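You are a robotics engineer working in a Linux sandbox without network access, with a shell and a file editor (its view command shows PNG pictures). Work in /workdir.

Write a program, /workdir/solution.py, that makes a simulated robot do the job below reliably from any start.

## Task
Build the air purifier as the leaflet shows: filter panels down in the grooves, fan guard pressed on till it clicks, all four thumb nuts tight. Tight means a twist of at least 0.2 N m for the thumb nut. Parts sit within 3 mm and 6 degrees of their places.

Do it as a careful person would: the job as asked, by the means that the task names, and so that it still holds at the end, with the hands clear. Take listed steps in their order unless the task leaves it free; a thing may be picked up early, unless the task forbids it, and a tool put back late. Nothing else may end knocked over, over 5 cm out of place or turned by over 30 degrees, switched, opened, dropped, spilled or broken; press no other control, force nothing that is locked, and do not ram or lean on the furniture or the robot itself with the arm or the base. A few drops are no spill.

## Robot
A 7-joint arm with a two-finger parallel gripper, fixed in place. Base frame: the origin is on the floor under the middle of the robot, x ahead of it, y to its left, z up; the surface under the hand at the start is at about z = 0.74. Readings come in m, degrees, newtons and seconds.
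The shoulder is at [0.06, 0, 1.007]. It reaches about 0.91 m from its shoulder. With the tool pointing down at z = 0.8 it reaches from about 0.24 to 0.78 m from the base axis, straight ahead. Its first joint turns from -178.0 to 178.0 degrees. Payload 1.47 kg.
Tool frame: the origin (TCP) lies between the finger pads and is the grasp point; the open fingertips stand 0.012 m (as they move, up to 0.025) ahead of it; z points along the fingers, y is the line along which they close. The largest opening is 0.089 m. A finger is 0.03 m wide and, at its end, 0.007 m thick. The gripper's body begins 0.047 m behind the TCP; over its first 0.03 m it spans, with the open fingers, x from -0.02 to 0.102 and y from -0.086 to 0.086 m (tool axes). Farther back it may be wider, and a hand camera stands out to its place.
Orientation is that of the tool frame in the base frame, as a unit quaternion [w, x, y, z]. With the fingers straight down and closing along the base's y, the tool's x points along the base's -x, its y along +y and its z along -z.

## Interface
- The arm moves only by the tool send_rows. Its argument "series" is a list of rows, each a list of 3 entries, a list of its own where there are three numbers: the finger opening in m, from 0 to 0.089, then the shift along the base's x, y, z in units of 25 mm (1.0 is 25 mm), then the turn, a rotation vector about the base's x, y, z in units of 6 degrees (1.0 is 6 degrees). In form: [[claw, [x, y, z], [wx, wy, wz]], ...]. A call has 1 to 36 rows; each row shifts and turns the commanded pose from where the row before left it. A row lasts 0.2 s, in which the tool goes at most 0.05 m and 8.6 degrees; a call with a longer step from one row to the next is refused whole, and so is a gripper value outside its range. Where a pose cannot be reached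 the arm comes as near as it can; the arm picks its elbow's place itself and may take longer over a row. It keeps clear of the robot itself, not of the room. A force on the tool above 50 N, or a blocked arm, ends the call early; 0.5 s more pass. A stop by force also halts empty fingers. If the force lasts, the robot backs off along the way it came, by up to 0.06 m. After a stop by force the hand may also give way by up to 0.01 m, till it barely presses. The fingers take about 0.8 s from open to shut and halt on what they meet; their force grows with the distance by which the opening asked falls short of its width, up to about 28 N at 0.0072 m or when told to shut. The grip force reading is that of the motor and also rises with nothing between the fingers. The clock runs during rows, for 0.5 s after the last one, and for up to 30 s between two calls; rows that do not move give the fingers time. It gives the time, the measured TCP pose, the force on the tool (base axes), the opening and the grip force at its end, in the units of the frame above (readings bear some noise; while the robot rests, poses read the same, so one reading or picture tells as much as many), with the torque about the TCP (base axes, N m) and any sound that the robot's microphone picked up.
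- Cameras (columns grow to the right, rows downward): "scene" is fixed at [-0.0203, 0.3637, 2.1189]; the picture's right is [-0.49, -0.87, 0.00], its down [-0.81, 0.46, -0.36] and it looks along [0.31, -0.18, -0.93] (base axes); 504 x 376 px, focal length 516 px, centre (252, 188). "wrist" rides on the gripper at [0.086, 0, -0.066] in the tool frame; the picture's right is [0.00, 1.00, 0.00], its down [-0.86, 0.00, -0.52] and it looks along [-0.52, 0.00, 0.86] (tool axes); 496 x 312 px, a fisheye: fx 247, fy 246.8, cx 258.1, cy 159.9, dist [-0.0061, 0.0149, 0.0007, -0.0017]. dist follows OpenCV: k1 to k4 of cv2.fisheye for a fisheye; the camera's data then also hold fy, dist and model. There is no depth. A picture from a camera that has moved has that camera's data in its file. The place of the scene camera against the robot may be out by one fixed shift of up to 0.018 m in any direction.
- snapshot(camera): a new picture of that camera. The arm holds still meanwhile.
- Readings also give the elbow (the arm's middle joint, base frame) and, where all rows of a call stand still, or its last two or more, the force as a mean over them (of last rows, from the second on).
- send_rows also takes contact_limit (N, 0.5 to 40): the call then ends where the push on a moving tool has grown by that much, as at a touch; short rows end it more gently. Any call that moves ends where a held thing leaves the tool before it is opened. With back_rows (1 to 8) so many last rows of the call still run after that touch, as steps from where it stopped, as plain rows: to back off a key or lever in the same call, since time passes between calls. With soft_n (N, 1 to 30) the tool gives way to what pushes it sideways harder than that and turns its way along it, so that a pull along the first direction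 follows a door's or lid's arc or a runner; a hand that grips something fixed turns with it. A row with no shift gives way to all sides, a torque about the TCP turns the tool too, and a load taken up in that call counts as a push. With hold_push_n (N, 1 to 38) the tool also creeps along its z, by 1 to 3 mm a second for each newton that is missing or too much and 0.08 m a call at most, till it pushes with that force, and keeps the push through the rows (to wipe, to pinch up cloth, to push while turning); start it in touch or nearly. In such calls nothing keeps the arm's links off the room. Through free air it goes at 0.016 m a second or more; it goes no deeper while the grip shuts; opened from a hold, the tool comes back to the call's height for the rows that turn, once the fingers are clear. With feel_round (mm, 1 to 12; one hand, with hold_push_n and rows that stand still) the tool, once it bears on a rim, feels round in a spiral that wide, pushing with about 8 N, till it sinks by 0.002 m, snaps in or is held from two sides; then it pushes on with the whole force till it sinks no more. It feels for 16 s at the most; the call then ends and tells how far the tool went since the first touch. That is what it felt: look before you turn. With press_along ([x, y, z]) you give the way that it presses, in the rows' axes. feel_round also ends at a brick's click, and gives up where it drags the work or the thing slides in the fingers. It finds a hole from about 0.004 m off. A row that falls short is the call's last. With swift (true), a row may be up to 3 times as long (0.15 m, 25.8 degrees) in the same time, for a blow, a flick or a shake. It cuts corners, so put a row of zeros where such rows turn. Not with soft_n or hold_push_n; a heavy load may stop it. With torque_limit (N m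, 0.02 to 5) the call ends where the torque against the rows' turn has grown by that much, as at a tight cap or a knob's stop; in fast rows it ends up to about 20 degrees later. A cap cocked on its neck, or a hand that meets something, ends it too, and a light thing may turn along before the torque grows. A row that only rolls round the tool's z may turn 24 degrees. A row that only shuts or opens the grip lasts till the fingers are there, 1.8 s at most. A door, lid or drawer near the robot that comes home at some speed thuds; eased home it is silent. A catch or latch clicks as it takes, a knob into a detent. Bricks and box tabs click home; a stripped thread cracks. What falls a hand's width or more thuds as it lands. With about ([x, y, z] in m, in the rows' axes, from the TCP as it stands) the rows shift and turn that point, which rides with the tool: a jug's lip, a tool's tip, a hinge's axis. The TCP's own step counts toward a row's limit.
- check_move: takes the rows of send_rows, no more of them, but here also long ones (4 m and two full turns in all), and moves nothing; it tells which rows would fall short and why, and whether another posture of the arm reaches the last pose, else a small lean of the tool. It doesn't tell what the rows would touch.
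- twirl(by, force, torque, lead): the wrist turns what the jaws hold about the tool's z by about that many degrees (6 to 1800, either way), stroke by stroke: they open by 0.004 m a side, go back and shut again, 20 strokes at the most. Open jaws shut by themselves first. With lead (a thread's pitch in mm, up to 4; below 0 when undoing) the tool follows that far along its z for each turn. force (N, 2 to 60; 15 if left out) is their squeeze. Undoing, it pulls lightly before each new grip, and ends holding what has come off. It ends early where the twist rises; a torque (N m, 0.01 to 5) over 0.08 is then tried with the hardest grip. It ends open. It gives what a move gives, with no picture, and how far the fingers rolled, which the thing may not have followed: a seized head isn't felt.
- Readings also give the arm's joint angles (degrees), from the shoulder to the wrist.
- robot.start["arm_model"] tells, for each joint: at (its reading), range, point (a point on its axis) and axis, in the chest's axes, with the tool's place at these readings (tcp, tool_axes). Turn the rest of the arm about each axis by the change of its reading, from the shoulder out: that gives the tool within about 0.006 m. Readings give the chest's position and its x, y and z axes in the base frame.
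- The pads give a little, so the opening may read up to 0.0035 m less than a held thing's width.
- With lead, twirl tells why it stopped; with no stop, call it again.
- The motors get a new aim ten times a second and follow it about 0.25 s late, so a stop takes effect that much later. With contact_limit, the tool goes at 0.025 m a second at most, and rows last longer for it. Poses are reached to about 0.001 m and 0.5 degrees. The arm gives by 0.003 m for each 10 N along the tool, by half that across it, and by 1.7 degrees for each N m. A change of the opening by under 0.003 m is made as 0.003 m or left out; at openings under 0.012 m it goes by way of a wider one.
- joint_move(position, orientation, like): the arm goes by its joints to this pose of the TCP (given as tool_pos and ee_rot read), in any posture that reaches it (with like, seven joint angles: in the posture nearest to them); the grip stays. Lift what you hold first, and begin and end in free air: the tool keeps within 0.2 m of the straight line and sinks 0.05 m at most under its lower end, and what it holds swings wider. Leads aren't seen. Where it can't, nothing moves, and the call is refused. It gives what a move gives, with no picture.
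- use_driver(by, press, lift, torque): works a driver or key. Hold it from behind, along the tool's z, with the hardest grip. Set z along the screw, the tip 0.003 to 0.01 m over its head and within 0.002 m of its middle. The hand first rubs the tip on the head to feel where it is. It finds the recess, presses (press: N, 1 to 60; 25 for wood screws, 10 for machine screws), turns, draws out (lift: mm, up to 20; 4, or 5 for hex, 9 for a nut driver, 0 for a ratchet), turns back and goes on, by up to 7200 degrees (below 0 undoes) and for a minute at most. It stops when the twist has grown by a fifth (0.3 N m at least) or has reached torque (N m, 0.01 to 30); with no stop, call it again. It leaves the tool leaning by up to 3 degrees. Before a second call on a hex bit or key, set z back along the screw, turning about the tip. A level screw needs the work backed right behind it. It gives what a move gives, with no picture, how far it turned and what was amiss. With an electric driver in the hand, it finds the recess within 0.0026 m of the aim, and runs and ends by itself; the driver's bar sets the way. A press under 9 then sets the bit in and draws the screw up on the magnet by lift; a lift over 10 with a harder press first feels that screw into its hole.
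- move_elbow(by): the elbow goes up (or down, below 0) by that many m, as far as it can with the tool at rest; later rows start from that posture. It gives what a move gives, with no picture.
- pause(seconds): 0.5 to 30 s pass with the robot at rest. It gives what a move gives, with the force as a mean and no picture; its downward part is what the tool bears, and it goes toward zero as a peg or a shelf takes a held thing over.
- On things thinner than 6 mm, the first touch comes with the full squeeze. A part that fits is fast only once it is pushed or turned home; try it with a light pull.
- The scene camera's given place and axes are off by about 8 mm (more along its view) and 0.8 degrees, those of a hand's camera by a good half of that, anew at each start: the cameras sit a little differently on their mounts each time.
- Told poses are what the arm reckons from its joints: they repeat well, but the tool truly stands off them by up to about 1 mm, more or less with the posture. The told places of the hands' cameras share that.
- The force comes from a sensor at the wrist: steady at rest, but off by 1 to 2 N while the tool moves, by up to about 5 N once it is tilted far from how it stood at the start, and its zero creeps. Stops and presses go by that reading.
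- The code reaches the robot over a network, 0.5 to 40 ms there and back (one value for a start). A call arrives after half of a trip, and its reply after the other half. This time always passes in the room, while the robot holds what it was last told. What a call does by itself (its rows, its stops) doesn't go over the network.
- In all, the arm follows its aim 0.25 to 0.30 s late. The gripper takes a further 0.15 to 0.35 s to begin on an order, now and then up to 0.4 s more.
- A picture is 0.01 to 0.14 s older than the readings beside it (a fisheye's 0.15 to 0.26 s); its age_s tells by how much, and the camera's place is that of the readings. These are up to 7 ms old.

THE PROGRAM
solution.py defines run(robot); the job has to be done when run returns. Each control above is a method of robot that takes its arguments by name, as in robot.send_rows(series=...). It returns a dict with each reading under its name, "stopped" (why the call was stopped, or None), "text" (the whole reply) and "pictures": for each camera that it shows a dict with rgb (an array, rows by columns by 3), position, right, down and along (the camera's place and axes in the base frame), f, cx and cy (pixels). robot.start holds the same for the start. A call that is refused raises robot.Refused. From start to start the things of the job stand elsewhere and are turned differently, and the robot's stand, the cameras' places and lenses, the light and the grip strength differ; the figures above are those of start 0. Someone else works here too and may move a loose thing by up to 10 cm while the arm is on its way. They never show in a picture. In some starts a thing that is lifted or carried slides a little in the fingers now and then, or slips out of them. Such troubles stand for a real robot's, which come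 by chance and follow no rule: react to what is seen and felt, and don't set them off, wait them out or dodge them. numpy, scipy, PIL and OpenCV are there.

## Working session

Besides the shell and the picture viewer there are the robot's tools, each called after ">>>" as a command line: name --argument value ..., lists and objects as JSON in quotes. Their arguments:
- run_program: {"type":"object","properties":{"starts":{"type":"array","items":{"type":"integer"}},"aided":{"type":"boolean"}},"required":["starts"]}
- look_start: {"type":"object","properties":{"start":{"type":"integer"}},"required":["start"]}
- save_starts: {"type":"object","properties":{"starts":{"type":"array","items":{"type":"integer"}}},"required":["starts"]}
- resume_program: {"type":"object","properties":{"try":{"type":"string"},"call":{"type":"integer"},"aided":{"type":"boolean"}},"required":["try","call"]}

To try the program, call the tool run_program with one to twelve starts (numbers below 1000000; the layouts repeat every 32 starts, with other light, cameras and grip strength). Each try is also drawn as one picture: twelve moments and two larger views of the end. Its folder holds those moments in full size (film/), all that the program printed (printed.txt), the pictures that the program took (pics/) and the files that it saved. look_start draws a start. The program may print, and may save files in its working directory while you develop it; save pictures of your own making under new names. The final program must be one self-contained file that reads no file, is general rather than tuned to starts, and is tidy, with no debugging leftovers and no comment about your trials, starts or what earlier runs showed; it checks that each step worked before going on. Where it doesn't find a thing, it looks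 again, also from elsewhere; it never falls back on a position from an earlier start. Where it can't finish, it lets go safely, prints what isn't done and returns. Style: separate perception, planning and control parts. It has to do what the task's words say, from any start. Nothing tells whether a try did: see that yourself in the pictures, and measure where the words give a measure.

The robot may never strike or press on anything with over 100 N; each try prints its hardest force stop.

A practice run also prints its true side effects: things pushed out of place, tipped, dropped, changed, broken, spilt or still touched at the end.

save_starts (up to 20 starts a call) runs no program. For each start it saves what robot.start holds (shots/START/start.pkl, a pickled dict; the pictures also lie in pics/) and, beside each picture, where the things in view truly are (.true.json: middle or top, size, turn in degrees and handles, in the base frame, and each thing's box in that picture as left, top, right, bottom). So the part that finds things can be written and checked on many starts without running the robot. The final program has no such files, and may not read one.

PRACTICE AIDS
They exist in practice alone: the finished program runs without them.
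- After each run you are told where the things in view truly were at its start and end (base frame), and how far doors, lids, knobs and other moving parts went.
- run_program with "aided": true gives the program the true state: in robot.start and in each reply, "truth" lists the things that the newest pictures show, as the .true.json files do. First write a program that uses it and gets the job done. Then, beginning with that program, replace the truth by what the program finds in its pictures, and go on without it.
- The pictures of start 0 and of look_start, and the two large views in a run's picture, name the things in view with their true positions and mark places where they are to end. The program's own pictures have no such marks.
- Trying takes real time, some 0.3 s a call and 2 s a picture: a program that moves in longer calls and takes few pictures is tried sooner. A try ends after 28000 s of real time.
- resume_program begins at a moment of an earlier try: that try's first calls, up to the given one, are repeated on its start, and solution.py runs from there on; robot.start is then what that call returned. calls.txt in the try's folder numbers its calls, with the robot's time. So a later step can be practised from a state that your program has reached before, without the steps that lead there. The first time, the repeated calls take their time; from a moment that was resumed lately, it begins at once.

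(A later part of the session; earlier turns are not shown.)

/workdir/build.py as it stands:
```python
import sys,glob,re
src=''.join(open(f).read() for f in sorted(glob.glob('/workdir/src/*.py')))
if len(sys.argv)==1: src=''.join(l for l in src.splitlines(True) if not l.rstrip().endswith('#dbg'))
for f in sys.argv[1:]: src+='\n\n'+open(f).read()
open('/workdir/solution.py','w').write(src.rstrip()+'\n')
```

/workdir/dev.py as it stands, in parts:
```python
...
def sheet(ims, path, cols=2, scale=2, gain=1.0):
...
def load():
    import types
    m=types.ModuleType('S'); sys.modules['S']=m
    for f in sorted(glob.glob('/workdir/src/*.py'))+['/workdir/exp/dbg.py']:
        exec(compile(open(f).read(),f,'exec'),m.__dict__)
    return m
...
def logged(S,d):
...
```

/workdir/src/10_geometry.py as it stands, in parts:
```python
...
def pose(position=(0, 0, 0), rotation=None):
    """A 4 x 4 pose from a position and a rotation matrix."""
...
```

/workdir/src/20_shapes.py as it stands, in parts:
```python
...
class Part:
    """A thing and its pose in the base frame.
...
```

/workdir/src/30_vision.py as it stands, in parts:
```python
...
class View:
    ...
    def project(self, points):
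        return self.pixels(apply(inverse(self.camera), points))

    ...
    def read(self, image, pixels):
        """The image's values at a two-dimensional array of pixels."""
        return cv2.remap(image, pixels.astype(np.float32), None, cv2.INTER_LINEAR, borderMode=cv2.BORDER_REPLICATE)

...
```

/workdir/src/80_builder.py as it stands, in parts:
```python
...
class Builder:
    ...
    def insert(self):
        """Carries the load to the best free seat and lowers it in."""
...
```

>>> run_program --starts '[32,34,37,38,39,40,42,43]' --aided true

```text
start 32: the program ran to its end; ended at 1084 s after 758 calls; force stops 0; side effects: none; picture: runs/023_start32/film.png
truly, at the start (base frame, m): purifier base middle [0.487, 0.154, 0.807], turned -38.0 degrees; corner post middle [0.445, 0.524, 0.785], turned -14.0 degrees; corner post middle [0.287, 0.484, 0.785], turned 28.0 degrees; corner post middle [0.331, 0.291, 0.785], turned -116.0 degrees; corner post middle [0.323, 0.384, 0.785], turned 175.0 degrees; filter panel middle [0.385, 0.398, 0.794], turned -85.0 degrees; filter panel middle [0.444, 0.403, 0.794], turned -85.0 degrees; filter panel middle [0.504, 0.409, 0.794], turned -85.0 degrees; filter panel middle [0.564, 0.415, 0.794], turned -85.0 degrees; fan deck middle [0.527, -0.08, 0.755], turned -88.0 degrees; fan unit middle [0.334, -0.064, 0.756], turned -102.0 degrees; fan guard middle [0.379, -0.255, 0.766], turned 118.0 degrees; thumb nut middle [0.54, -0.213, 0.748], turned -178.0 degrees; thumb nut middle [0.468, -0.408, 0.748], turned -112.0 degrees; thumb nut middle [0.49, -0.232, 0.748], turned -61.0 degrees; thumb nut middle [0.671, -0.304, 0.748], turned 95.0 degrees
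truly, at the end (base frame, m): purifier base middle [0.487, 0.154, 0.807], turned -38.0 degrees; corner post middle [0.58, 0.166, 0.81], turned -38.0 degrees; corner post middle [0.476, 0.247, 0.81], turned -47.0 degrees; corner post middle [0.395, 0.143, 0.81], turned -123.0 degrees; corner post middle [0.5, 0.062, 0.81], turned 142.0 degrees; filter panel middle [0.345, 0.226, 0.746], turned -109.0 degrees; filter panel middle [0.453, 0.284, 0.789], turned -108.0 degrees; filter panel middle [0.529, 0.327, 0.792], turned -94.0 degrees; filter panel middle [0.575, 0.296, 0.789], turned -100.0 degrees; fan deck middle [0.527, -0.08, 0.755], turned -88.0 degrees; fan unit middle [0.334, -0.064, 0.756], turned -102.0 degrees; fan guard middle [0.379, -0.255, 0.766], turned 118.0 degrees; thumb nut middle [0.54, -0.213, 0.748], turned -178.0 degrees; thumb nut middle [0.468, -0.408, 0.748], turned -112.0 degrees; thumb nut middle [0.49, -0.232, 0.748], turned -61.0 degrees; thumb nut middle [0.671, -0.304, 0.748], turned 95.0 degrees
CRASH

start 34: the program ran to its end; ended at 398 s after 187 calls; force stops 0; side effects: none; picture: runs/023_start34/film.png
truly, at the start (base frame, m): purifier base middle [0.392, 0.393, 0.807], turned 25.0 degrees; corner post middle [0.037, 0.685, 0.785], turned 39.0 degrees; corner post middle [0.298, 0.726, 0.785], turned -70.0 degrees; corner post middle [0.163, 0.675, 0.785], turned -87.0 degrees; corner post middle [0.088, 0.627, 0.785], turned -41.0 degrees; filter panel middle [0.177, 0.488, 0.794], turned -54.0 degrees; filter panel middle [0.226, 0.523, 0.794], turned -54.0 degrees; filter panel middle [0.274, 0.558, 0.794], turned -54.0 degrees; filter panel middle [0.323, 0.594, 0.794], turned -54.0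 degrees; fan deck middle [0.638, 0.291, 0.755], turned -45.0 degrees; fan unit middle [0.472, 0.21, 0.756], turned 118.0 degrees; fan guard middle [0.57, 0.111, 0.766], turned -59.0 degrees; thumb nut middle [0.803, 0.241, 0.748], turned -80.0 degrees; thumb nut middle [0.593, -0.001, 0.748], turned 125.0 degrees; thumb nut middle [0.49, 0.524, 0.748], turned -126.0 degrees; thumb nut middle [0.64, 0.04, 0.748], turned 12.0 degrees
truly, at the end (base frame, m): purifier base middle [0.392, 0.393, 0.807], turned 25.0 degrees; corner post middle [0.361, 0.306, 0.81], turned -65.0 degrees; corner post middle [0.304, 0.424, 0.81], turned -155.0 degrees; corner post middle [0.48, 0.361, 0.81], turned -155.0 degrees; corner post middle [0.424, 0.481, 0.81], turned -65.0 degrees; filter panel middle [0.224, 0.501, 0.793], turned -52.0 degrees; filter panel middle [0.231, 0.527, 0.795], turned -54.0 degrees; filter panel middle [0.324, 0.496, 0.779], turned -103.0 degrees; filter panel middle [0.375, 0.542, 0.771], turned -116.0 degrees; fan deck middle [0.638, 0.291, 0.755], turned -45.0 degrees; fan unit middle [0.472, 0.21, 0.756], turned 118.0 degrees; fan guard middle [0.57, 0.111, 0.766], turned -59.0 degrees; thumb nut middle [0.803, 0.241, 0.748], turned -80.0 degrees; thumb nut middle [0.593, -0.001, 0.748], turned 125.0 degrees; thumb nut middle [0.49, 0.524, 0.748], turned -126.0 degrees; thumb nut middle [0.64, 0.04, 0.748], turned 12.0 degrees
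CRASH

start 37: the program ran to its end; ended at 413 s after 183 calls; force stops 0; side effects: none; picture: runs/023_start37/film.png
truly, at the start (base frame, m): purifier base middle [0.464, 0.219, 0.807], turned -156.0 degrees; corner post middle [0.488, 0.597, 0.785], turned -60.0 degrees; corner post middle [0.698, 0.49, 0.785], turned 42.0 degrees; corner post middle [0.32, 0.545, 0.785], turned -15.0 degrees; corner post middle [0.258, 0.397, 0.785], turned -152.0 degrees; filter panel middle [0.334, 0.415, 0.794], turned -90.0 degrees; filter panel middle [0.394, 0.415, 0.794], turned -90.0 degrees; filter panel middle [0.454, 0.415, 0.794], turned -90.0 degrees; filter panel middle [0.514, 0.415, 0.794], turned -90.0 degrees; fan deck middle [0.467, -0.015, 0.755], turned 7.0 degrees; fan unit middle [0.268, 0.115, 0.756], turned -121.0 degrees; fan guard middle [0.319, -0.301, 0.766], turned -20.0 degrees; thumb nut middle [0.592, -0.238, 0.748], turned -148.0 degrees; thumb nut middle [0.434, -0.185, 0.748], turned -99.0 degrees; thumb nut middle [0.511, -0.271, 0.748], turned 55.0 degrees; thumb nut middle [0.671, -0.117, 0.748], turned -112.0 degrees
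truly, at the end (base frame, m): purifier base middle [0.464, 0.219, 0.807], turned -156.0 degrees; corner post middle [0.376, 0.252, 0.81], turned -63.0 degrees; corner post middle [0.498, 0.306, 0.81], turned 23.0 degrees; corner post middle [0.551, 0.186, 0.81], turned -66.0 degrees; corner post middle [0.431, 0.133, 0.81], turned 114.0 degrees; filter panel middle [0.481, 0.195, 0.809], turned -147.0 degrees; filter panel middle [0.435, 0.359, 0.771], turned -172.0 degrees; filter panel middle [0.467, 0.317, 0.795], turned -157.0 degrees; filter panel middle [0.56, 0.407, 0.762], turned -90.0 degrees; fan deck middle [0.467, -0.015, 0.755], turned 7.0 degrees; fan unit middle [0.268, 0.115, 0.756], turned -121.0 degrees; fan guard middle [0.319, -0.301, 0.766], turned -20.0 degrees; thumb nut middle [0.592, -0.238, 0.748], turned -148.0 degrees; thumb nut middle [0.434, -0.185, 0.748], turned -99.0 degrees; thumb nut middle [0.511, -0.271, 0.748], turned 55.0 degrees; thumb nut middle [0.671, -0.117, 0.748], turned -112.0 degrees
CRASH

start 38: the program ran to its end; ended at 417 s after 179 calls; force stops 0; side effects: none; picture: runs/023_start38/film.png
truly, at the start (base frame, m): purifier base middle [0.275, 0.343, 0.807], turned -127.0 degrees; corner post middle [-0.054, 0.626, 0.785], turned -172.0 degrees; corner post middle [0.174, 0.679, 0.785], turned 134.0 degrees; corner post middle [0.024, 0.543, 0.785], turned -135.0 degrees; corner post middle [0.087, 0.694, 0.785], turned 48.0 degrees; filter panel middle [0.127, 0.451, 0.794], turned -40.0 degrees; filter panel middle [0.166, 0.497, 0.794], turned -40.0 degrees; filter panel middle [0.205, 0.543, 0.794], turned -40.0 degrees; filter panel middle [0.244, 0.588, 0.794], turned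 -40.0 degrees; fan deck middle [0.553, 0.302, 0.755], turned -43.0 degrees; fan unit middle [0.44, 0.193, 0.756], turned -133.0 degrees; fan guard middle [0.575, 0.08, 0.766], turned -41.0 degrees; thumb nut middle [0.667, 0.164, 0.748], turned 143.0 degrees; thumb nut middle [0.408, 0.087, 0.748], turned 178.0 degrees; thumb nut middle [0.803, 0.339, 0.748], turned 135.0 degrees; thumb nut middle [0.786, 0.062, 0.748], turned -61.0 degrees
truly, at the end (base frame, m): purifier base middle [0.275, 0.343, 0.807], turned -127.0 degrees; corner post middle [0.288, 0.251, 0.81], turned 143.0 degrees; corner post middle [0.367, 0.356, 0.81], turned 143.0 degrees; corner post middle [0.263, 0.435, 0.81], turned -127.0 degrees; corner post middle [0.183, 0.33, 0.81], turned 143.0 degrees; filter panel middle [0.152, 0.401, 0.774], turned -66.0 degrees; filter panel middle [0.2, 0.451, 0.78], turned -96.0 degrees; filter panel middle [0.303, 0.395, 0.809], turned -95.0 degrees; filter panel middle [0.135, 0.58, 0.764], turned 152.0 degrees; fan deck middle [0.553, 0.302, 0.755], turned -43.0 degrees; fan unit middle [0.44, 0.193, 0.756], turned -133.0 degrees; fan guard middle [0.575, 0.08, 0.766], turned -41.0 degrees; thumb nut middle [0.667, 0.164, 0.748], turned 143.0 degrees; thumb nut middle [0.408, 0.087, 0.748], turned 178.0 degrees; thumb nut middle [0.803, 0.339, 0.748], turned 135.0 degrees; thumb nut middle [0.786, 0.062, 0.748], turned -61.0 degrees
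CRASH

start 39: the program ran to its end; ended at 443 s after 203 calls; force stops 0; side effects: none; picture: runs/023_start39/film.png
truly, at the start (base frame, m): purifier base middle [0.561, 0.149, 0.807], turned 11.0 degrees; corner post middle [0.379, 0.226, 0.785], turned 137.0 degrees; corner post middle [0.342, 0.337, 0.785], turned 174.0 degrees; corner post middle [0.394, 0.509, 0.785], turned -102.0 degrees; corner post middle [0.498, 0.578, 0.785], turned -52.0 degrees; filter panel middle [0.434, 0.408, 0.794], turned -104.0 degrees; filter panel middle [0.492, 0.393, 0.794], turned -104.0 degrees; filter panel middle [0.55, 0.378, 0.794], turned -104.0 degrees; filter panel middle [0.609, 0.364, 0.794], turned -104.0 degrees; fan deck middle [0.563, -0.08, 0.755], turned -91.0 degrees; fan unit middle [0.378, 0.066, 0.756], turned -163.0 degrees; fan guard middle [0.531, -0.26, 0.766], turned -30.0 degrees; thumb nut middle [0.39, -0.055, 0.748], turned -78.0 degrees; thumb nut middle [0.689, -0.177, 0.748], turned 78.0 degrees; thumb nut middle [0.413, -0.314, 0.748], turned 15.0 degrees; thumb nut middle [0.779, -0.155, 0.748], turned 176.0 degrees
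truly, at the end (base frame, m): purifier base middle [0.561, 0.149, 0.807], turned 11.0 degrees; corner post middle [0.508, 0.072, 0.81], turned 101.0 degrees; corner post middle [0.483, 0.202, 0.81], turned -169.0 degrees; corner post middle [0.637, 0.097, 0.81], turned -169.0 degrees; corner post middle [0.613, 0.227, 0.81], turned -79.0 degrees; filter panel middle [0.474, 0.387, 0.793], turned -104.0 degrees; filter panel middle [0.499, 0.392, 0.795], turned -104.0 degrees; filter panel middle [0.504, 0.152, 0.821], turned -6.0 degrees; filter panel middle [0.614, 0.306, 0.794], turned -116.0 degrees; fan deck middle [0.563, -0.08, 0.755], turned -91.0 degrees; fan unit middle [0.378, 0.066, 0.756], turned -163.0 degrees; fan guard middle [0.531, -0.26, 0.766], turned -30.0 degrees; thumb nut middle [0.39, -0.055, 0.748], turned -78.0 degrees; thumb nut middle [0.689, -0.177, 0.748], turned 78.0 degrees; thumb nut middle [0.413, -0.314, 0.748], turned 15.0 degrees; thumb nut middle [0.779, -0.155, 0.748], turned 176.0 degrees
CRASH

start 40: the program ran to its end; ended at 376 s after 174 calls; force stops 0; side effects: none; picture: runs/023_start40/film.png
truly, at the start (base frame, m): purifier base middle [0.281, 0.518, 0.807], turned 113.0 degrees; corner post middle [-0.04, 0.641, 0.785], turned -179.0 degrees; corner post middle [0.017, 0.713, 0.785], turned -86.0 degrees; corner post middle [-0.004, 0.508, 0.785], turned -173.0 degrees; corner post middle [0.128, 0.823, 0.785], turned -178.0 degrees; filter panel middle [0.049, 0.565, 0.794], turned -45.0 degrees; filter panel middle [0.091, 0.607, 0.794], turned -45.0 degrees; filter panel middle [0.134, 0.65, 0.794], turned -45.0 degrees; filter panel middle [0.176, 0.692, 0.794], turned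 -45.0 degrees; fan deck middle [0.556, 0.281, 0.755], turned -139.0 degrees; fan unit middle [0.213, 0.33, 0.756], turned 64.0 degrees; fan guard middle [0.337, 0.162, 0.766], turned 6.0 degrees; thumb nut middle [0.624, 0.159, 0.748], turned 78.0 degrees; thumb nut middle [0.686, 0.115, 0.748], turned -108.0 degrees; thumb nut middle [0.628, 0.479, 0.748], turned 54.0 degrees; thumb nut middle [0.524, 0.046, 0.748], turned -59.0 degrees
truly, at the end (base frame, m): purifier base middle [0.281, 0.518, 0.807], turned 113.0 degrees; corner post middle [0.194, 0.553, 0.81], turned -157.0 degrees; corner post middle [0.246, 0.432, 0.81], turned -156.0 degrees; corner post middle [0.367, 0.483, 0.81], turned 113.0 degrees; corner post middle [0.316, 0.604, 0.81], turned 116.0 degrees; filter panel middle [0.271, 0.482, 0.809], turned -147.0 degrees; filter panel middle [0.284, 0.653, 0.769], turned 46.0 degrees; filter panel middle [0.187, 0.637, 0.795], turned -47.0 degrees; filter panel middle [0.18, 0.697, 0.795], turned -45.0 degrees; fan deck middle [0.556, 0.281, 0.755], turned -139.0 degrees; fan unit middle [0.213, 0.33, 0.756], turned 64.0 degrees; fan guard middle [0.337, 0.162, 0.766], turned 6.0 degrees; thumb nut middle [0.624, 0.159, 0.748], turned 78.0 degrees; thumb nut middle [0.686, 0.115, 0.748], turned -108.0 degrees; thumb nut middle [0.628, 0.479, 0.748], turned 54.0 degrees; thumb nut middle [0.524, 0.046, 0.748], turned -59.0 degrees
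CRASH

start 42: the program ran to its end; ended at 562 s after 255 calls; force stops 0; side effects: none; picture: runs/023_start42/film.png
truly, at the start (base frame, m): purifier base middle [0.409, 0.222, 0.807], turned -116.0 degrees; corner post middle [0.39, 0.578, 0.785], turned -31.0 degrees; corner post middle [0.656, 0.386, 0.785], turned 95.0 degrees; corner post middle [0.616, 0.533, 0.785], turned -42.0 degrees; corner post middle [0.641, 0.625, 0.785], turned 68.0 degrees; filter panel middle [0.384, 0.415, 0.794], turned -90.0 degrees; filter panel middle [0.444, 0.415, 0.794], turned -90.0 degrees; filter panel middle [0.504, 0.415, 0.794], turned -90.0 degrees; filter panel middle [0.564, 0.415, 0.794], turned -90.0 degrees; fan deck middle [0.527, -0.031, 0.755], turned -84.0 degrees; fan unit middle [0.357, 0.006, 0.756], turned 49.0 degrees; fan guard middle [0.342, -0.229, 0.766], turned 0.0 degrees; thumb nut middle [0.614, -0.16, 0.748], turned 8.0 degrees; thumb nut middle [0.322, -0.115, 0.748], turned 100.0 degrees; thumb nut middle [0.622, 0.129, 0.748], turned 5.0 degrees; thumb nut middle [0.622, -0.303, 0.748], turned -21.0 degrees
truly, at the end (base frame, m): purifier base middle [0.409, 0.222, 0.807], turned -116.0 degrees; corner post middle [0.379, 0.311, 0.81], turned -17.0 degrees; corner post middle [0.321, 0.192, 0.81], turned 153.0 degrees; corner post middle [0.497, 0.253, 0.81], turned -26.0 degrees; corner post middle [0.439, 0.135, 0.81], turned 64.0 degrees; filter panel middle [0.338, 0.453, 0.765], turned 157.0 degrees; filter panel middle [0.401, 0.38, 0.79], turned -86.0 degrees; filter panel middle [0.405, 0.247, 0.771], turned -150.0 degrees; filter panel middle [0.42, 0.334, 0.814], turned -111.0 degrees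; fan deck middle [0.527, -0.031, 0.755], turned -84.0 degrees; fan unit middle [0.357, 0.006, 0.756], turned 49.0 degrees; fan guard middle [0.342, -0.229, 0.766], turned 0.0 degrees; thumb nut middle [0.614, -0.16, 0.748], turned 8.0 degrees; thumb nut middle [0.322, -0.115, 0.748], turned 100.0 degrees; thumb nut middle [0.622, 0.129, 0.748], turned 5.0 degrees; thumb nut middle [0.622, -0.303, 0.748], turned -21.0 degrees
CRASH

start 43: the program ran to its end; ended at 334 s after 152 calls; force stops 0; side effects: none; picture: runs/023_start43/film.png
truly, at the start (base frame, m): purifier base middle [0.59, 0.021, 0.807], turned -172.0 degrees; corner post middle [0.5, 0.188, 0.785], turned -28.0 degrees; corner post middle [0.646, 0.438, 0.785], turned -20.0 degrees; corner post middle [0.422, 0.477, 0.785], turned 171.0 degrees; corner post middle [0.48, 0.48, 0.785], turned -177.0 degrees; filter panel middle [0.44, 0.295, 0.794], turned -89.0 degrees; filter panel middle [0.5, 0.296, 0.794], turned -89.0 degrees; filter panel middle [0.56, 0.297, 0.794], turned -89.0 degrees; filter panel middle [0.62, 0.298, 0.794], turned -89.0 degrees; fan deck middle [0.646, -0.181, 0.755], turned -91.0 degrees; fan unit middle [0.407, 0.13, 0.756], turned -91.0 degrees; fan guard middle [0.457, -0.301, 0.766], turned 176.0 degrees; thumb nut middle [0.64, -0.3, 0.748], turned 33.0 degrees; thumb nut middle [0.736, -0.378, 0.748], turned 107.0 degrees; thumb nut middle [0.414, -0.026, 0.748], turned -89.0 degrees; thumb nut middle [0.529, -0.423, 0.748], turned -62.0 degrees
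truly, at the end (base frame, m): purifier base middle [0.59, 0.021, 0.807], turned -172.0 degrees; corner post middle [0.646, 0.096, 0.81], turned -81.0 degrees; corner post middle [0.665, -0.035, 0.81], turned -82.0 degrees; corner post middle [0.535, -0.054, 0.81], turned 98.0 degrees; corner post middle [0.516, 0.077, 0.81], turned -172.0 degrees; filter panel middle [0.485, 0.284, 0.793], turned -88.0 degrees; filter panel middle [0.507, 0.296, 0.795], turned -89.0 degrees; filter panel middle [0.596, 0.183, 0.752], turned -105.0 degrees; filter panel middle [0.627, 0.299, 0.795], turned -89.0 degrees; fan deck middle [0.646, -0.181, 0.755], turned -91.0 degrees; fan unit middle [0.407, 0.13, 0.756], turned -91.0 degrees; fan guard middle [0.457, -0.301, 0.766], turned 176.0 degrees; thumb nut middle [0.64, -0.3, 0.748], turned 33.0 degrees; thumb nut middle [0.736, -0.378, 0.748], turned 107.0 degrees; thumb nut middle [0.414, -0.026, 0.748], turned -89.0 degrees; thumb nut middle [0.529, -0.423, 0.748], turned -62.0 degrees
CRASH
```

```bash
cd /workdir; cat > tmp/yaws.py <<'EOF'
import sys,pickle,glob,numpy as np
for d in sorted(sum((glob.glob(f'/workdir/runs/{p}') for p in sys.argv[1:]),[])):
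    try: L=pickle.load(open(d+'/log.pkl','rb'))['log']
    except Exception: continue
    base=None; hist={}
    for e in L:
        for t in e['truth']:
            if t['name']=='purifier base': base=t
        for t in e['truth']:
            if t['name']=='corner post' and base and abs(t['centre'][2]-0.81)<0.002 and t['tilt']<4:
                off=np.array(t['centre'][:2])-base['centre'][:2]
                if abs(np.linalg.norm(off)-0.0933)<0.004:
                    k=int(((np.degrees(np.arctan2(off[1],off[0]))-base['yaw'])%360)//90); y=int((t['yaw']-base['yaw']+45)%90-45); h=hist.setdefault(k,[])
                    if not h or abs(h[-1][1]-y)>1: h.append((e['call'],y))
    print(d.split('/')[-1],[' '.join('%d:%d'%x for x in h) for h in hist.values() if max(abs(y) for _,y in h)>2])
EOF
python tmp/yaws.py '016*' '017*' '021*' '023*'; for s in 32 34 37 38 39 40 42 43; do echo $s $(grep -E "FORCED|MISHAP" runs/023_start$s/out.txt | grep -v slipped | cut -c1-60 | sed 's/FORCED DROP panel/D/' | tr '\n' '|' | cut -c1-330); done
```

```text
016_start1 []
016_start9 []
017_start0 []
017_start10 []
017_start11 []
017_start12 []
017_start13 []
017_start2 ['92:0 163:4 198:1', '125:0 177:-4 219:0']
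017_start3 []
017_start4 ['83:0 146:-4 185:0']
017_start5 []
017_start6 ['82:0 178:-3', '116:1 151:-3 178:1']
017_start7 []
017_start8 []
021_start14 []
021_start15 []
021_start33 ['100:0 342:-5', '192:0 315:-4 367:9']
021_start35 []
021_start36 []
021_start41 ['76:0 252:-3']
023_start32 ['58:0 687:5', '109:0 687:-9']
023_start34 []
023_start37 ['87:0 158:3']
023_start38 []
023_start39 []
023_start40 ['114:0 168:3']
023_start42 ['67:0 211:5 249:9']
023_start43 []
32 D 5 23 [400.7 362.9 793.0]|MISHAP the panel did not go in|D 14 23 [450.7 293.3 883.2]|D 7 28 [529.0 336.9 794.0]|D 10 28 [575.4 299.1 803.6]|
34 D 5 26 [196.2 482.4 811.1]|D 14 26 [349.0 473.6 883.3]|D 11 27 [378.1 497.3 830.6]|
37 D 23 27 [481.4 194.1 898.0]|D 16 20 [431.5 309.2 898.6]|D 11 20 [449.7 337.9 853.6]|D 9 25 [508.2 397.7 885.8]|
38 D 11 25 [195.3 419.8 863.6]|D 13 26 [223.3 452.4 897.7]|D 18 26 [302.7 394.9 898.4]|D 15 23 [237.7 484.6 896.9]|
39 D 4 30 [446.3 392.5 793.1]|D 6 27 [613.0 305.7 793.6]|D 17 27 [582.4 218.9 898.4]|
40 D 22 26 [277.0 478.1 902.8]|D 21 26 [224.2 587.9 898.0]|D 11 21 [156.2 618.9 898.5]|
42 MISHAP the post did not go in|D 13 19 [371.8 320.3 899.1]|D 6 21 [428.7 379.1 810.9]|D 21 24 [362.7 264.1 897.7]|D 18 26 [424.6 310.8 883.6]|
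43 D 4 25 [453.6 282.3 793.2]|D 8 23 [573.1 242.5 828.6]|
```

```bash
cd /workdir && n=$(grep -n "STEP panel" runs/021_start33/out.txt | head -1 | cut -d: -f1); sed -n "$n,\$p" runs/021_start33/out.txt | sed '/STEP deck/q' | grep -E "STEP|lowered|slide|gave|sits|height|assembly|held" | sed -E 's/ w[0-9.]+ j\[[^]]*\]//; s/ t[0-9]+//' | cut -c1-118 | awk '/slide/{n++; if(n>3&&n%8)next}{print}' | head -70
```

```text
STEP panel 266
  held 1 0.98 55 [-0.5 0.1 0.2 -0.1 0.3 0.0] vs truth 0.5 0.4 0.4 yaw 0.3 tilt 0.2/0
  assembly 0.82 450 0.11 [-1.0 -0.4 -0.4 -0.0 -0.0 -0.1] vs truth -0.7 -0.2 -0.7 yaw 0.1 tilt 0.0/0
  held 1 0.98 55 [-0.1 0.0 0.0 -0.0 0.1 0.0] vs truth -0.1 0.4 -0.3 yaw 0.3 tilt 0.3/0
 lowered #280 z117.6 off[0.5 -0.1 0.0] F[-0.2 0.0 1.2] stopped in row 14: touch 
  held 1 1.00 30 [2.8 0.4 -0.6 0.3 -2.0 0.0] vs truth 2.0 1.0 -0.6 yaw 0.3 tilt 2.1/0
 height 2.35
  assembly 0.87 491 0.08 [0.5 0.4 -0.3 -0.0 0.0 0.2] vs truth -0.2 0.2 -0.5 yaw 0.3 tilt 0.0/0
  sits panel 0.92 73 [-0.6 -0.1 -0.3 0.0 -0.0 0.0] vs truth -0.3 0.8 -0.2 yaw 0.3 tilt 0.0/0
STEP panel 284
STEP panel 284
  held 1 0.93 58 [0.0 0.2 0.9 0.0 -0.3 0.0] vs truth 0.3 0.5 0.8 yaw -0.4 tilt 0.4/0
  assembly 0.86 393 0.11 [0.5 0.1 0.2 -0.0 0.0 0.2] vs truth 0.3 0.3 -0.0 yaw 0.5 tilt 0.0/0
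  held 1 0.95 58 [-0.1 0.0 -0.5 0.0 -0.0 0.0] vs truth 0.5 0.6 -0.3 yaw -0.4 tilt 0.2/0
 lowered #297 z117.5 off[0.8 0.4 0.0] F[-0.6 -0.1 1.4] stopped in row 13: touch 
  held 1 0.91 32 [2.1 0.3 -0.9 0.2 -1.6 -0.0] vs truth 0.6 0.4 -0.9 yaw -0.4 tilt 1.6/0
 height 1.24
  assembly 0.80 540 0.08 [-0.1 0.2 0.5 -0.0 0.0 0.0] vs truth 0.3 0.5 0.2 yaw 0.5 tilt 0.0/0
  sits panel 0.85 73 [1.2 0.3 2.7 -0.0 0.0 0.1] vs truth -0.3 0.1 3.5 yaw -0.4 tilt 0.0/0
STEP panel 301
STEP panel 301
  held 1 0.90 52 [0.0 -0.5 1.3 -0.3 -0.0 -0.0] vs truth -1.0 0.8 0.9 yaw 0.1 tilt 0.2/1
  assembly 0.82 493 0.11 [-0.6 0.1 0.4 0.0 0.0 0.0] vs truth -0.4 0.7 0.1 yaw 0.5 tilt 0.0/0
  held 1 0.85 53 [0.0 -0.2 0.0 -0.1 -0.0 0.0] vs truth -0.3 0.8 1.2 yaw -0.4 tilt 0.3/1
 lowered #314 z116.4 off[0.2 0.2 0.0] F[0.2 0.4 0.7] stopped in row 14: touch 
  held 1 0.87 31 [-0.8 3.2 -3.1 2.3 0.3 0.0] vs truth -0.9 2.1 -2.7 yaw -0.5 tilt 2.2/0
 height -0.15
  assembly 0.81 560 0.08 [-0.1 -0.3 0.4 -0.0 0.0 -0.2] vs truth -0.5 0.3 0.1 yaw 0.3 tilt 0.0/0
  sits panel 0.90 73 [0.3 0.2 2.5 -0.0 -0.0 0.4] vs truth -0.5 -0.1 3.3 yaw 0.8 tilt 0.0/0
STEP panel 318
STEP panel 318
  held 5 0.78 34 [0.2 -1.2 1.2 -0.8 -0.1 -0.0] vs truth -0.1 0.9 0.1 yaw 0.2 tilt 0.7/1
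  assembly 0.82 497 0.10 [0.6 -0.0 -0.3 -0.0 -0.0 0.1] vs truth 0.2 0.3 -0.6 yaw 0.4 tilt 0.0/0
  held 5 0.80 47 [-0.0 -0.1 -0.4 0.1 0.0 -0.0] vs truth -0.1 0.4 0.1 yaw 0.2 tilt 0.2/0
 lowered #341 z116.3 off[0.7 0.2 0.0] F[0.0 0.0 1.0] stopped in row 14: touch 
  held 1 0.90 21 [-0.1 0.0 -0.1 0.0 0.0 0.0] vs truth -0.5 0.6 -0.5 yaw -0.3 tilt 0.2/0
 height 0.52
  assembly 0.73 540 0.09 [0.3 -0.2 -0.3 -0.0 0.0 0.1] vs truth 0.4 0.2 -0.5 yaw 0.5 tilt 0.0/0
  sits panel 0.90 60 [-0.0 0.7 3.3 -0.0 -0.0 -0.1] vs truth -0.3 0.7 3.4 yaw -0.6 tilt 0.0/0
  assembly 0.69 2129 0.06 [-0.1 -0.1 -0.3 -0.0 0.0 -0.0] vs truth 0.3 0.1 -0.6 yaw 0.5 tilt 0.0/0
  sits panel 0.74 240 [0.3 0.4 -0.8 -0.0 0.0 0.6] vs truth -0.2 0.2 -0.8 yaw 0.1 tilt 0.0/0
STEP panel 354
STEP deck 354
```

```bash
cd /workdir && python - <<'EOF'
import pickle,numpy as np
L=pickle.load(open('runs/021_start33/log.pkl','rb'))['log']
for e in L:
    if 296<e['call']<385:
        print(e['call'],[(t['name'][-4:],int(t['centre'][0]*1000),int(t['centre'][1]*1000),int(t['yaw'])) for t in e['truth'] if (t['name']=='corner post' and abs(t['centre'][0]-0.45)<0.005) or t['name']=='purifier base'],end='; ')
EOF
grep -n "FORCED DROP deck" -A2 runs/021_start33/out.txt | cut -c1-100
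```

```text
298 [('base', 508, 80, 98), ('post', 452, 5, -82)]; 301 [('base', 508, 80, 98), ('post', 452, 5, -82)]; 303 [('base', 508, 80, 98), ('post', 452, 5, -82)]; 306 [('base', 508, 80, 98), ('post', 452, 5, -82)]; 309 [('base', 508, 80, 98), ('post', 452, 5, -82)]; 311 [('base', 508, 80, 98), ('post', 452, 5, -82)]; 315 [('base', 508, 80, 98), ('post', 452, 5, -86)]; 318 [('base', 508, 80, 98), ('post', 452, 5, -86)]; 321 [('base', 508, 80, 98), ('post', 452, 5, -86)]; 323 [('base', 508, 80, 98), ('post', 452, 5, -86)]; 325 [('base', 508, 80, 98), ('post', 452, 5, -86)]; 327 [('base', 508, 80, 98), ('post', 452, 5, -86)]; 330 [('base', 508, 80, 98), ('post', 452, 5, -86)]; 333 [('base', 508, 80, 98), ('post', 452, 5, -86)]; 336 [('base', 508, 80, 98), ('post', 452, 5, -86)]; 338 [('base', 508, 80, 98), ('post', 452, 5, -86)]; 342 [('base', 508, 80, 98), ('post', 452, 5, -86)]; 345 [('base', 508, 80, 98), ('post', 452, 5, -86)]; 348 [('base', 508, 80, 98), ('post', 452, 5, -86)]; 350 [('base', 508, 80, 98), ('post', 452, 5, -86)]; 352 [('base', 508, 80, 98), ('post', 452, 5, -86)]; 354 [('base', 508, 80, 98), ('post', 452, 5, -86)]; 357 [('base', 508, 80, 98), ('post', 452, 5, -86)]; 360 [('base', 508, 80, 98), ('post', 452, 5, -86)]; 367 [('base', 508, 80, 98), ('post', 452, 6, -73)]; 369 [('base', 508, 80, 98), ('post', 452, 6, -73)]; 371 [('base', 508, 80, 98), ('post', 452, 6, -73)]; 373 [('base', 508, 80, 98), ('post', 452, 6, -73)]; 375 [('base', 508, 80, 98), ('post', 452, 6, -73)]; 377 [('base', 508, 80, 98), ('post', 452, 6, -73)]; 379 [('base', 508, 80, 98), ('post', 452, 6, -73)]; 381 [('base', 508, 80, 98), ('post', 452, 6, -73)]; 384 [('base', 508, 80, 98), ('post', 452, 6, -73)]; 849:FORCED DROP deck 10 22 [545.5 -97.3 884.0]
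850- go #364 t852 z180.2 off[0.0 0.2 0.2] F[0.1 0.2 0.1] w0.0 j[7 5 -13 -11]  
851-MISHAP the deck has slipped out of the fingers
```

```bash
cd /workdir && cat > tmp/a6.py <<'EOF'
import sys; sys.path.insert(0,'/workdir')
import pickle,glob,numpy as np,dev
S=dev.load(); ims=[]
for d in sorted(glob.glob('runs/023_*')):
    L=pickle.load(open(d+'/log.pkl','rb'))['log']; seen={}
    for e in L[-4:]:
        for t in e['truth']:
            if t['name']=='filter panel': seen[tuple(t['centre'])]=t
    S._TRUTH[0]=list(seen.values()); ck=pickle.load(open(d+'/ck.pkl','rb'))[-1]
    P=[S.Part(k,p) for k,p,seat,*_ in ck['parts'] if k=='panel']
    print(d[-2:],end=': ')
    for t in seen.values():
        e=[np.linalg.norm(p.middle-t['centre'])*1000 for p in P]; p=P[int(np.argmin(e))]
        print('tilt%d z%d-%d err%.0f n%.0f'%(t['tilt'],*(np.array(t['foot_top_z'])*1000-740),min(e),np.degrees(np.arcsin(abs(p.pose[2,1])))),end=' | ')
    print(); c=np.mean([t['centre'] for t in seen.values()],0)
    V=dev.logged(S,d[5:]); v=min([V[k] for k in sorted(V)[-4:]],key=lambda v:np.linalg.norm(v.project(c)-(250,130))); q=np.clip(v.project(c).astype(int),(130,100),(366,212))
    ims.append(v.rgb[q[1]-100:q[1]+100,q[0]-130:q[0]+130]*130/v.rgb.mean()*0.8)
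dev.sheet(ims,'o.png',cols=4,scale=1.6)
EOF
python tmp/a6.py
```

```text
32: tilt90 z0-12 err1 n90 | tilt7 z0-99 err1 n5 | tilt9 z0-105 err1 n1 | tilt5 z0-99 err6 n0 | 
34: tilt21 z10-97 err15 n0 | tilt11 z10-99 err21 n0 | tilt76 z5-73 err0 n67 | tilt75 z0-63 err69 n67 | 
37: tilt0 z25-114 err1 n0 | tilt54 z-1-62 err1 n53 | tilt12 z0-109 err1 n2 | tilt112 z0-44 err0 n68 | 
38: tilt90 z27-41 err69 n74 | tilt76 z16-65 err1 n74 | tilt0 z25-114 err0 n0 | tilt94 z0-49 err1 n73 | 
39: tilt24 z9-96 err4 n27 | tilt11 z10-99 err1 n10 | tilt90 z25-138 err0 n0 | tilt0 z10-99 err1 n0 | 
40: tilt0 z25-114 err1 n0 | tilt124 z-1-59 err101 n46 | tilt50 z9-100 err1 n46 | tilt11 z10-99 err8 n0 | 
42: tilt90 z0-49 err3 n72 | tilt33 z9-91 err1 n32 | tilt90 z25-37 err0 n90 | tilt36 z9-139 err8 n25 | 
43: tilt22 z10-97 err1 n22 | tilt11 z10-99 err1 n10 | tilt91 z0-23 err1 n82 | tilt11 z10-99 err7 n0 | 
```

View /workdir/o.png

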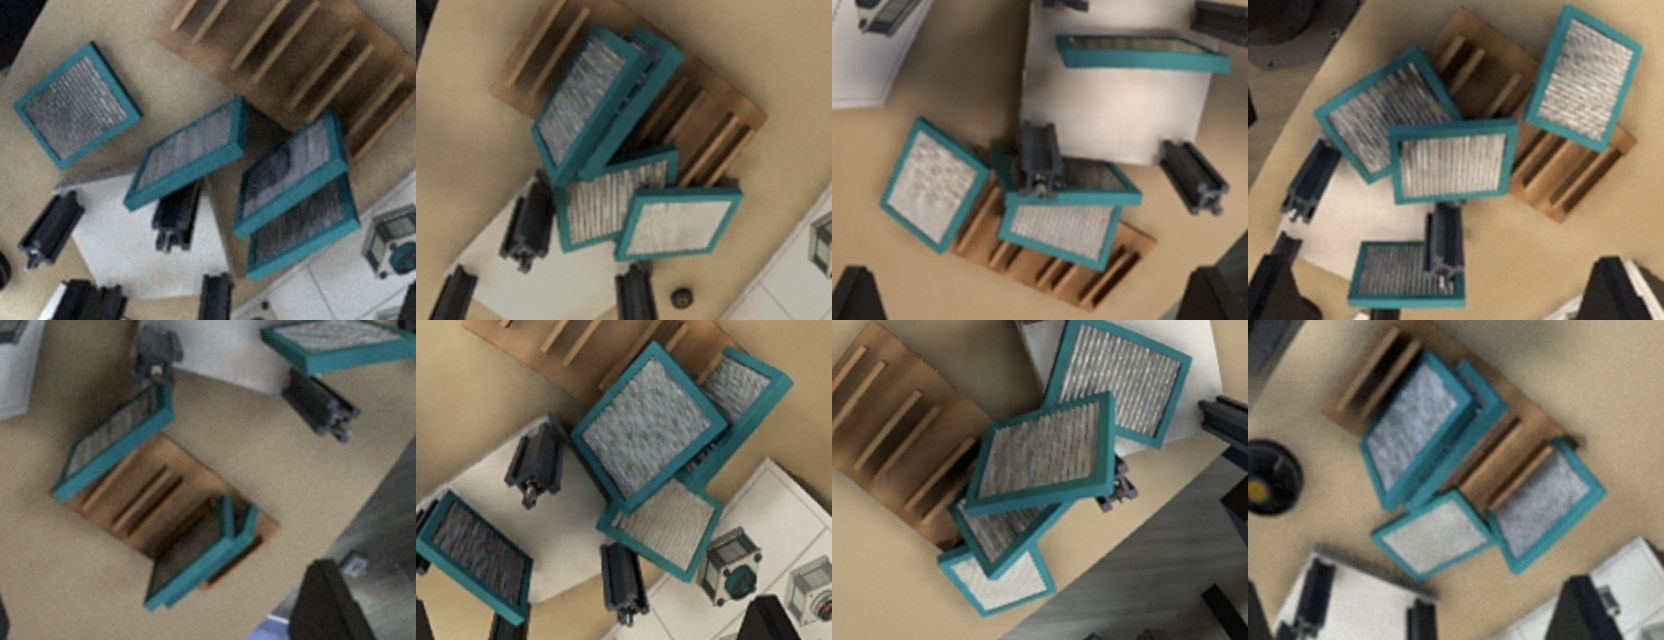

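```bash
cd /workdir && python - <<'EOF'
import glob,re,collections
tot=collections.Counter(); n=0
for f in sorted(glob.glob('runs/0[12][0-9]_*/out.txt')):
    L=open(f).read().splitlines(); picks=sum(l.startswith(' shut') for l in L)
    if picks<4: continue
    tot['picks']+=picks; real=[]
    for i,l in enumerate(L):
        if 'slipped' in l and 'MISHAP' in l and not any('FORCED' in x for x in L[max(0,i-5):i]):
            real.append(l.split()[2]+':'+' '.join(L[i-1].split()[:4]))
    slides=sum(1 for l in L if l.startswith('  held') and (m:=re.search(r'\[\S+ \S+ (\S+) ',l)) and float(m[1])<-2.5)
    print(f[5:-8],picks,slides,real or '',end=' || ')
print(tot)
EOF
```

```text
010_start9 17 6  || 011_start1 10 1  || 011_start2 16 0  || 011_start3 17 30  || 011_start5 15 0  || 011_start6 18 3 ['nut:go #431 t867 z217.6'] || 011_start7 5 1 ['post:go #68 t113 z241.4', 'post:go #122 t202 z244.0'] || 016_start1 16 1  || 016_start9 19 0 ['deck:go #202 t392 z76.2'] || 017_start0 15 0  || 017_start10 16 2  || 017_start11 16 0  || 017_start12 15 0  || 017_start13 15 0  || 017_start2 25 1  || 017_start3 15 1  || 017_start4 16 0  || 017_start5 15 0  || 017_start6 18 3 ['nut:go #378 t1164 z57.0'] || 017_start7 16 4  || 017_start8 18 5 ['nut:go #337 t783 z134.9'] || 018_start2 5 0  || 019_start14 6 1  || 019_start15 4 0  || 019_start33 23 0  || 019_start35 4 0  || 019_start36 5 0  || 021_start14 15 1  || 021_start15 29 2  || 021_start33 33 1  || 021_start35 6 0  || 021_start36 23 1  || 021_start41 25 0  || 023_start32 8 0  || 023_start34 7 0  || 023_start37 8 0  || 023_start38 8 0  || 023_start39 8 0 ['post:go #92 t197 z209.4'] || 023_start40 7 0  || 023_start42 10 1  || 023_start43 6 0  || Counter({'picks': 573})
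```

```bash
cd /workdir && cat > verdict.py <<'EOF'
import sys,pickle,glob,re,numpy as np
K={'corner post':(0.810,0.0933,90),'filter panel':(0.809,0.066,90),'fan deck':(0.870,0,90),'fan unit':(0.881,0,0),'fan guard':(0.891,0,0),'thumb nut':(0.871,0.0933,0)}
for d in sorted(glob.glob(f'/workdir/runs/{sys.argv[1]}*'),key=lambda d:int(d.split('start')[-1])):
    try: L=pickle.load(open(d+'/log.pkl','rb'))['log']; out=open(d+'/out.txt').read()
    except Exception: print(d,'no log'); continue
    base=None; last={}
    for e in L:
        base=next((t for t in e['truth'] if t['name']=='purifier base'),base)
        for t in e['truth']:
            if t['name'] in K and base:
                z,r,sym=K[t['name']]; off=np.array(t['centre'][:2])-base['centre'][:2]; a=np.degrees(np.arctan2(off[1],off[0]))-base['yaw']+(45 if r==0.066 else 0)
                if abs(np.linalg.norm(off)-r)<0.012 and abs(t['centre'][2]-z)<0.02:
                    k=int(a%360//90) if r else 0; b=np.radians(base['yaw']+90*k+(0 if r==0.066 else 45))
                    last[t['name'],k]=(np.linalg.norm([*(off-r*np.array([np.cos(b),np.sin(b)])),t['centre'][2]-z])*1000,max(t['tilt']%180 if t['tilt']<90 else 180-t['tilt'],abs((t['yaw']-base['yaw']+45)%90-45) if sym else 0))
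    bad=[(k[0].split()[-1],round(v[0],1),v[1]) for k,v in last.items() if v[0]>2.6 or v[1]>4]
    M=[re.sub(r'the |fingers |has |out of the fingers|where there seemed to be one','',m)[:28] for m in re.findall(r'MISHAP (.*)',out)]
    print(d.split('/')[-1][4:],len(last),'max %.1fmm %d°'%(max([v[0] for v in last.values()]+[0]),max([v[1] for v in last.values()]+[0])),bad or '','tight',out.count('rose to the torque'),'snap',out.count('HEARD snap'),'slides',out.count(' slide '),'elb',out.count(' elbow'),'unw',out.count('unwound'),'put',out.count('put down'),M[:7] or '','TRACEBACK' if 'Traceback' in out else '')
EOF
python verdict.py 021; python build.py exp/dbg.py
```

```text
start14 9 max 1.4mm 1°  tight 0 snap 0 slides 3 elb 4 unw 8 put 3 ['post slipped ', 'post slipped ', 'did not find panel', 'fan slipped ', 'there is no fan ', 'no fan was found', 'there is no fan '] 
start15 15 max 2.0mm 2°  tight 4 snap 1 slides 2 elb 3 unw 2 put 6 ['post slipped ', 'post slipped ', 'did not find deck', 'fan slipped ', 'guard slipped ', 'nut slipped ', 'nut slipped '] 
start33 15 max 1.8mm 9° [('post', np.float64(0.7), 9.0)] tight 4 snap 1 slides 15 elb 7 unw 11 put 9 ['post slipped ', 'post slipped ', 'deck slipped ', 'fan slipped ', 'guard slipped ', 'nut slipped ', 'nut slipped '] 
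start35 3 max 0.2mm 0°  tight 0 snap 0 slides 0 elb 3 unw 1 put 1 ['post slipped ', 'post slipped ', 'no post can be reached', 'no post can be reached', 'no post can be reached', 'no post can be reached', 'no post can be reached'] 
start36 15 max 1.4mm 2°  tight 4 snap 1 slides 5 elb 9 unw 7 put 4 ['post slipped ', 'post slipped ', 'did not close on post', 'did not find guard', 'nut slipped ', 'nut slipped ', 'did not find nut'] 
start41 15 max 1.5mm 2°  tight 4 snap 1 slides 5 elb 2 unw 3 put 3 ['post slipped ', 'post slipped ', 'guard slipped ', 'nut slipped ', 'did not close on nut', 'nut slipped ', 'nut slipped '] 
```

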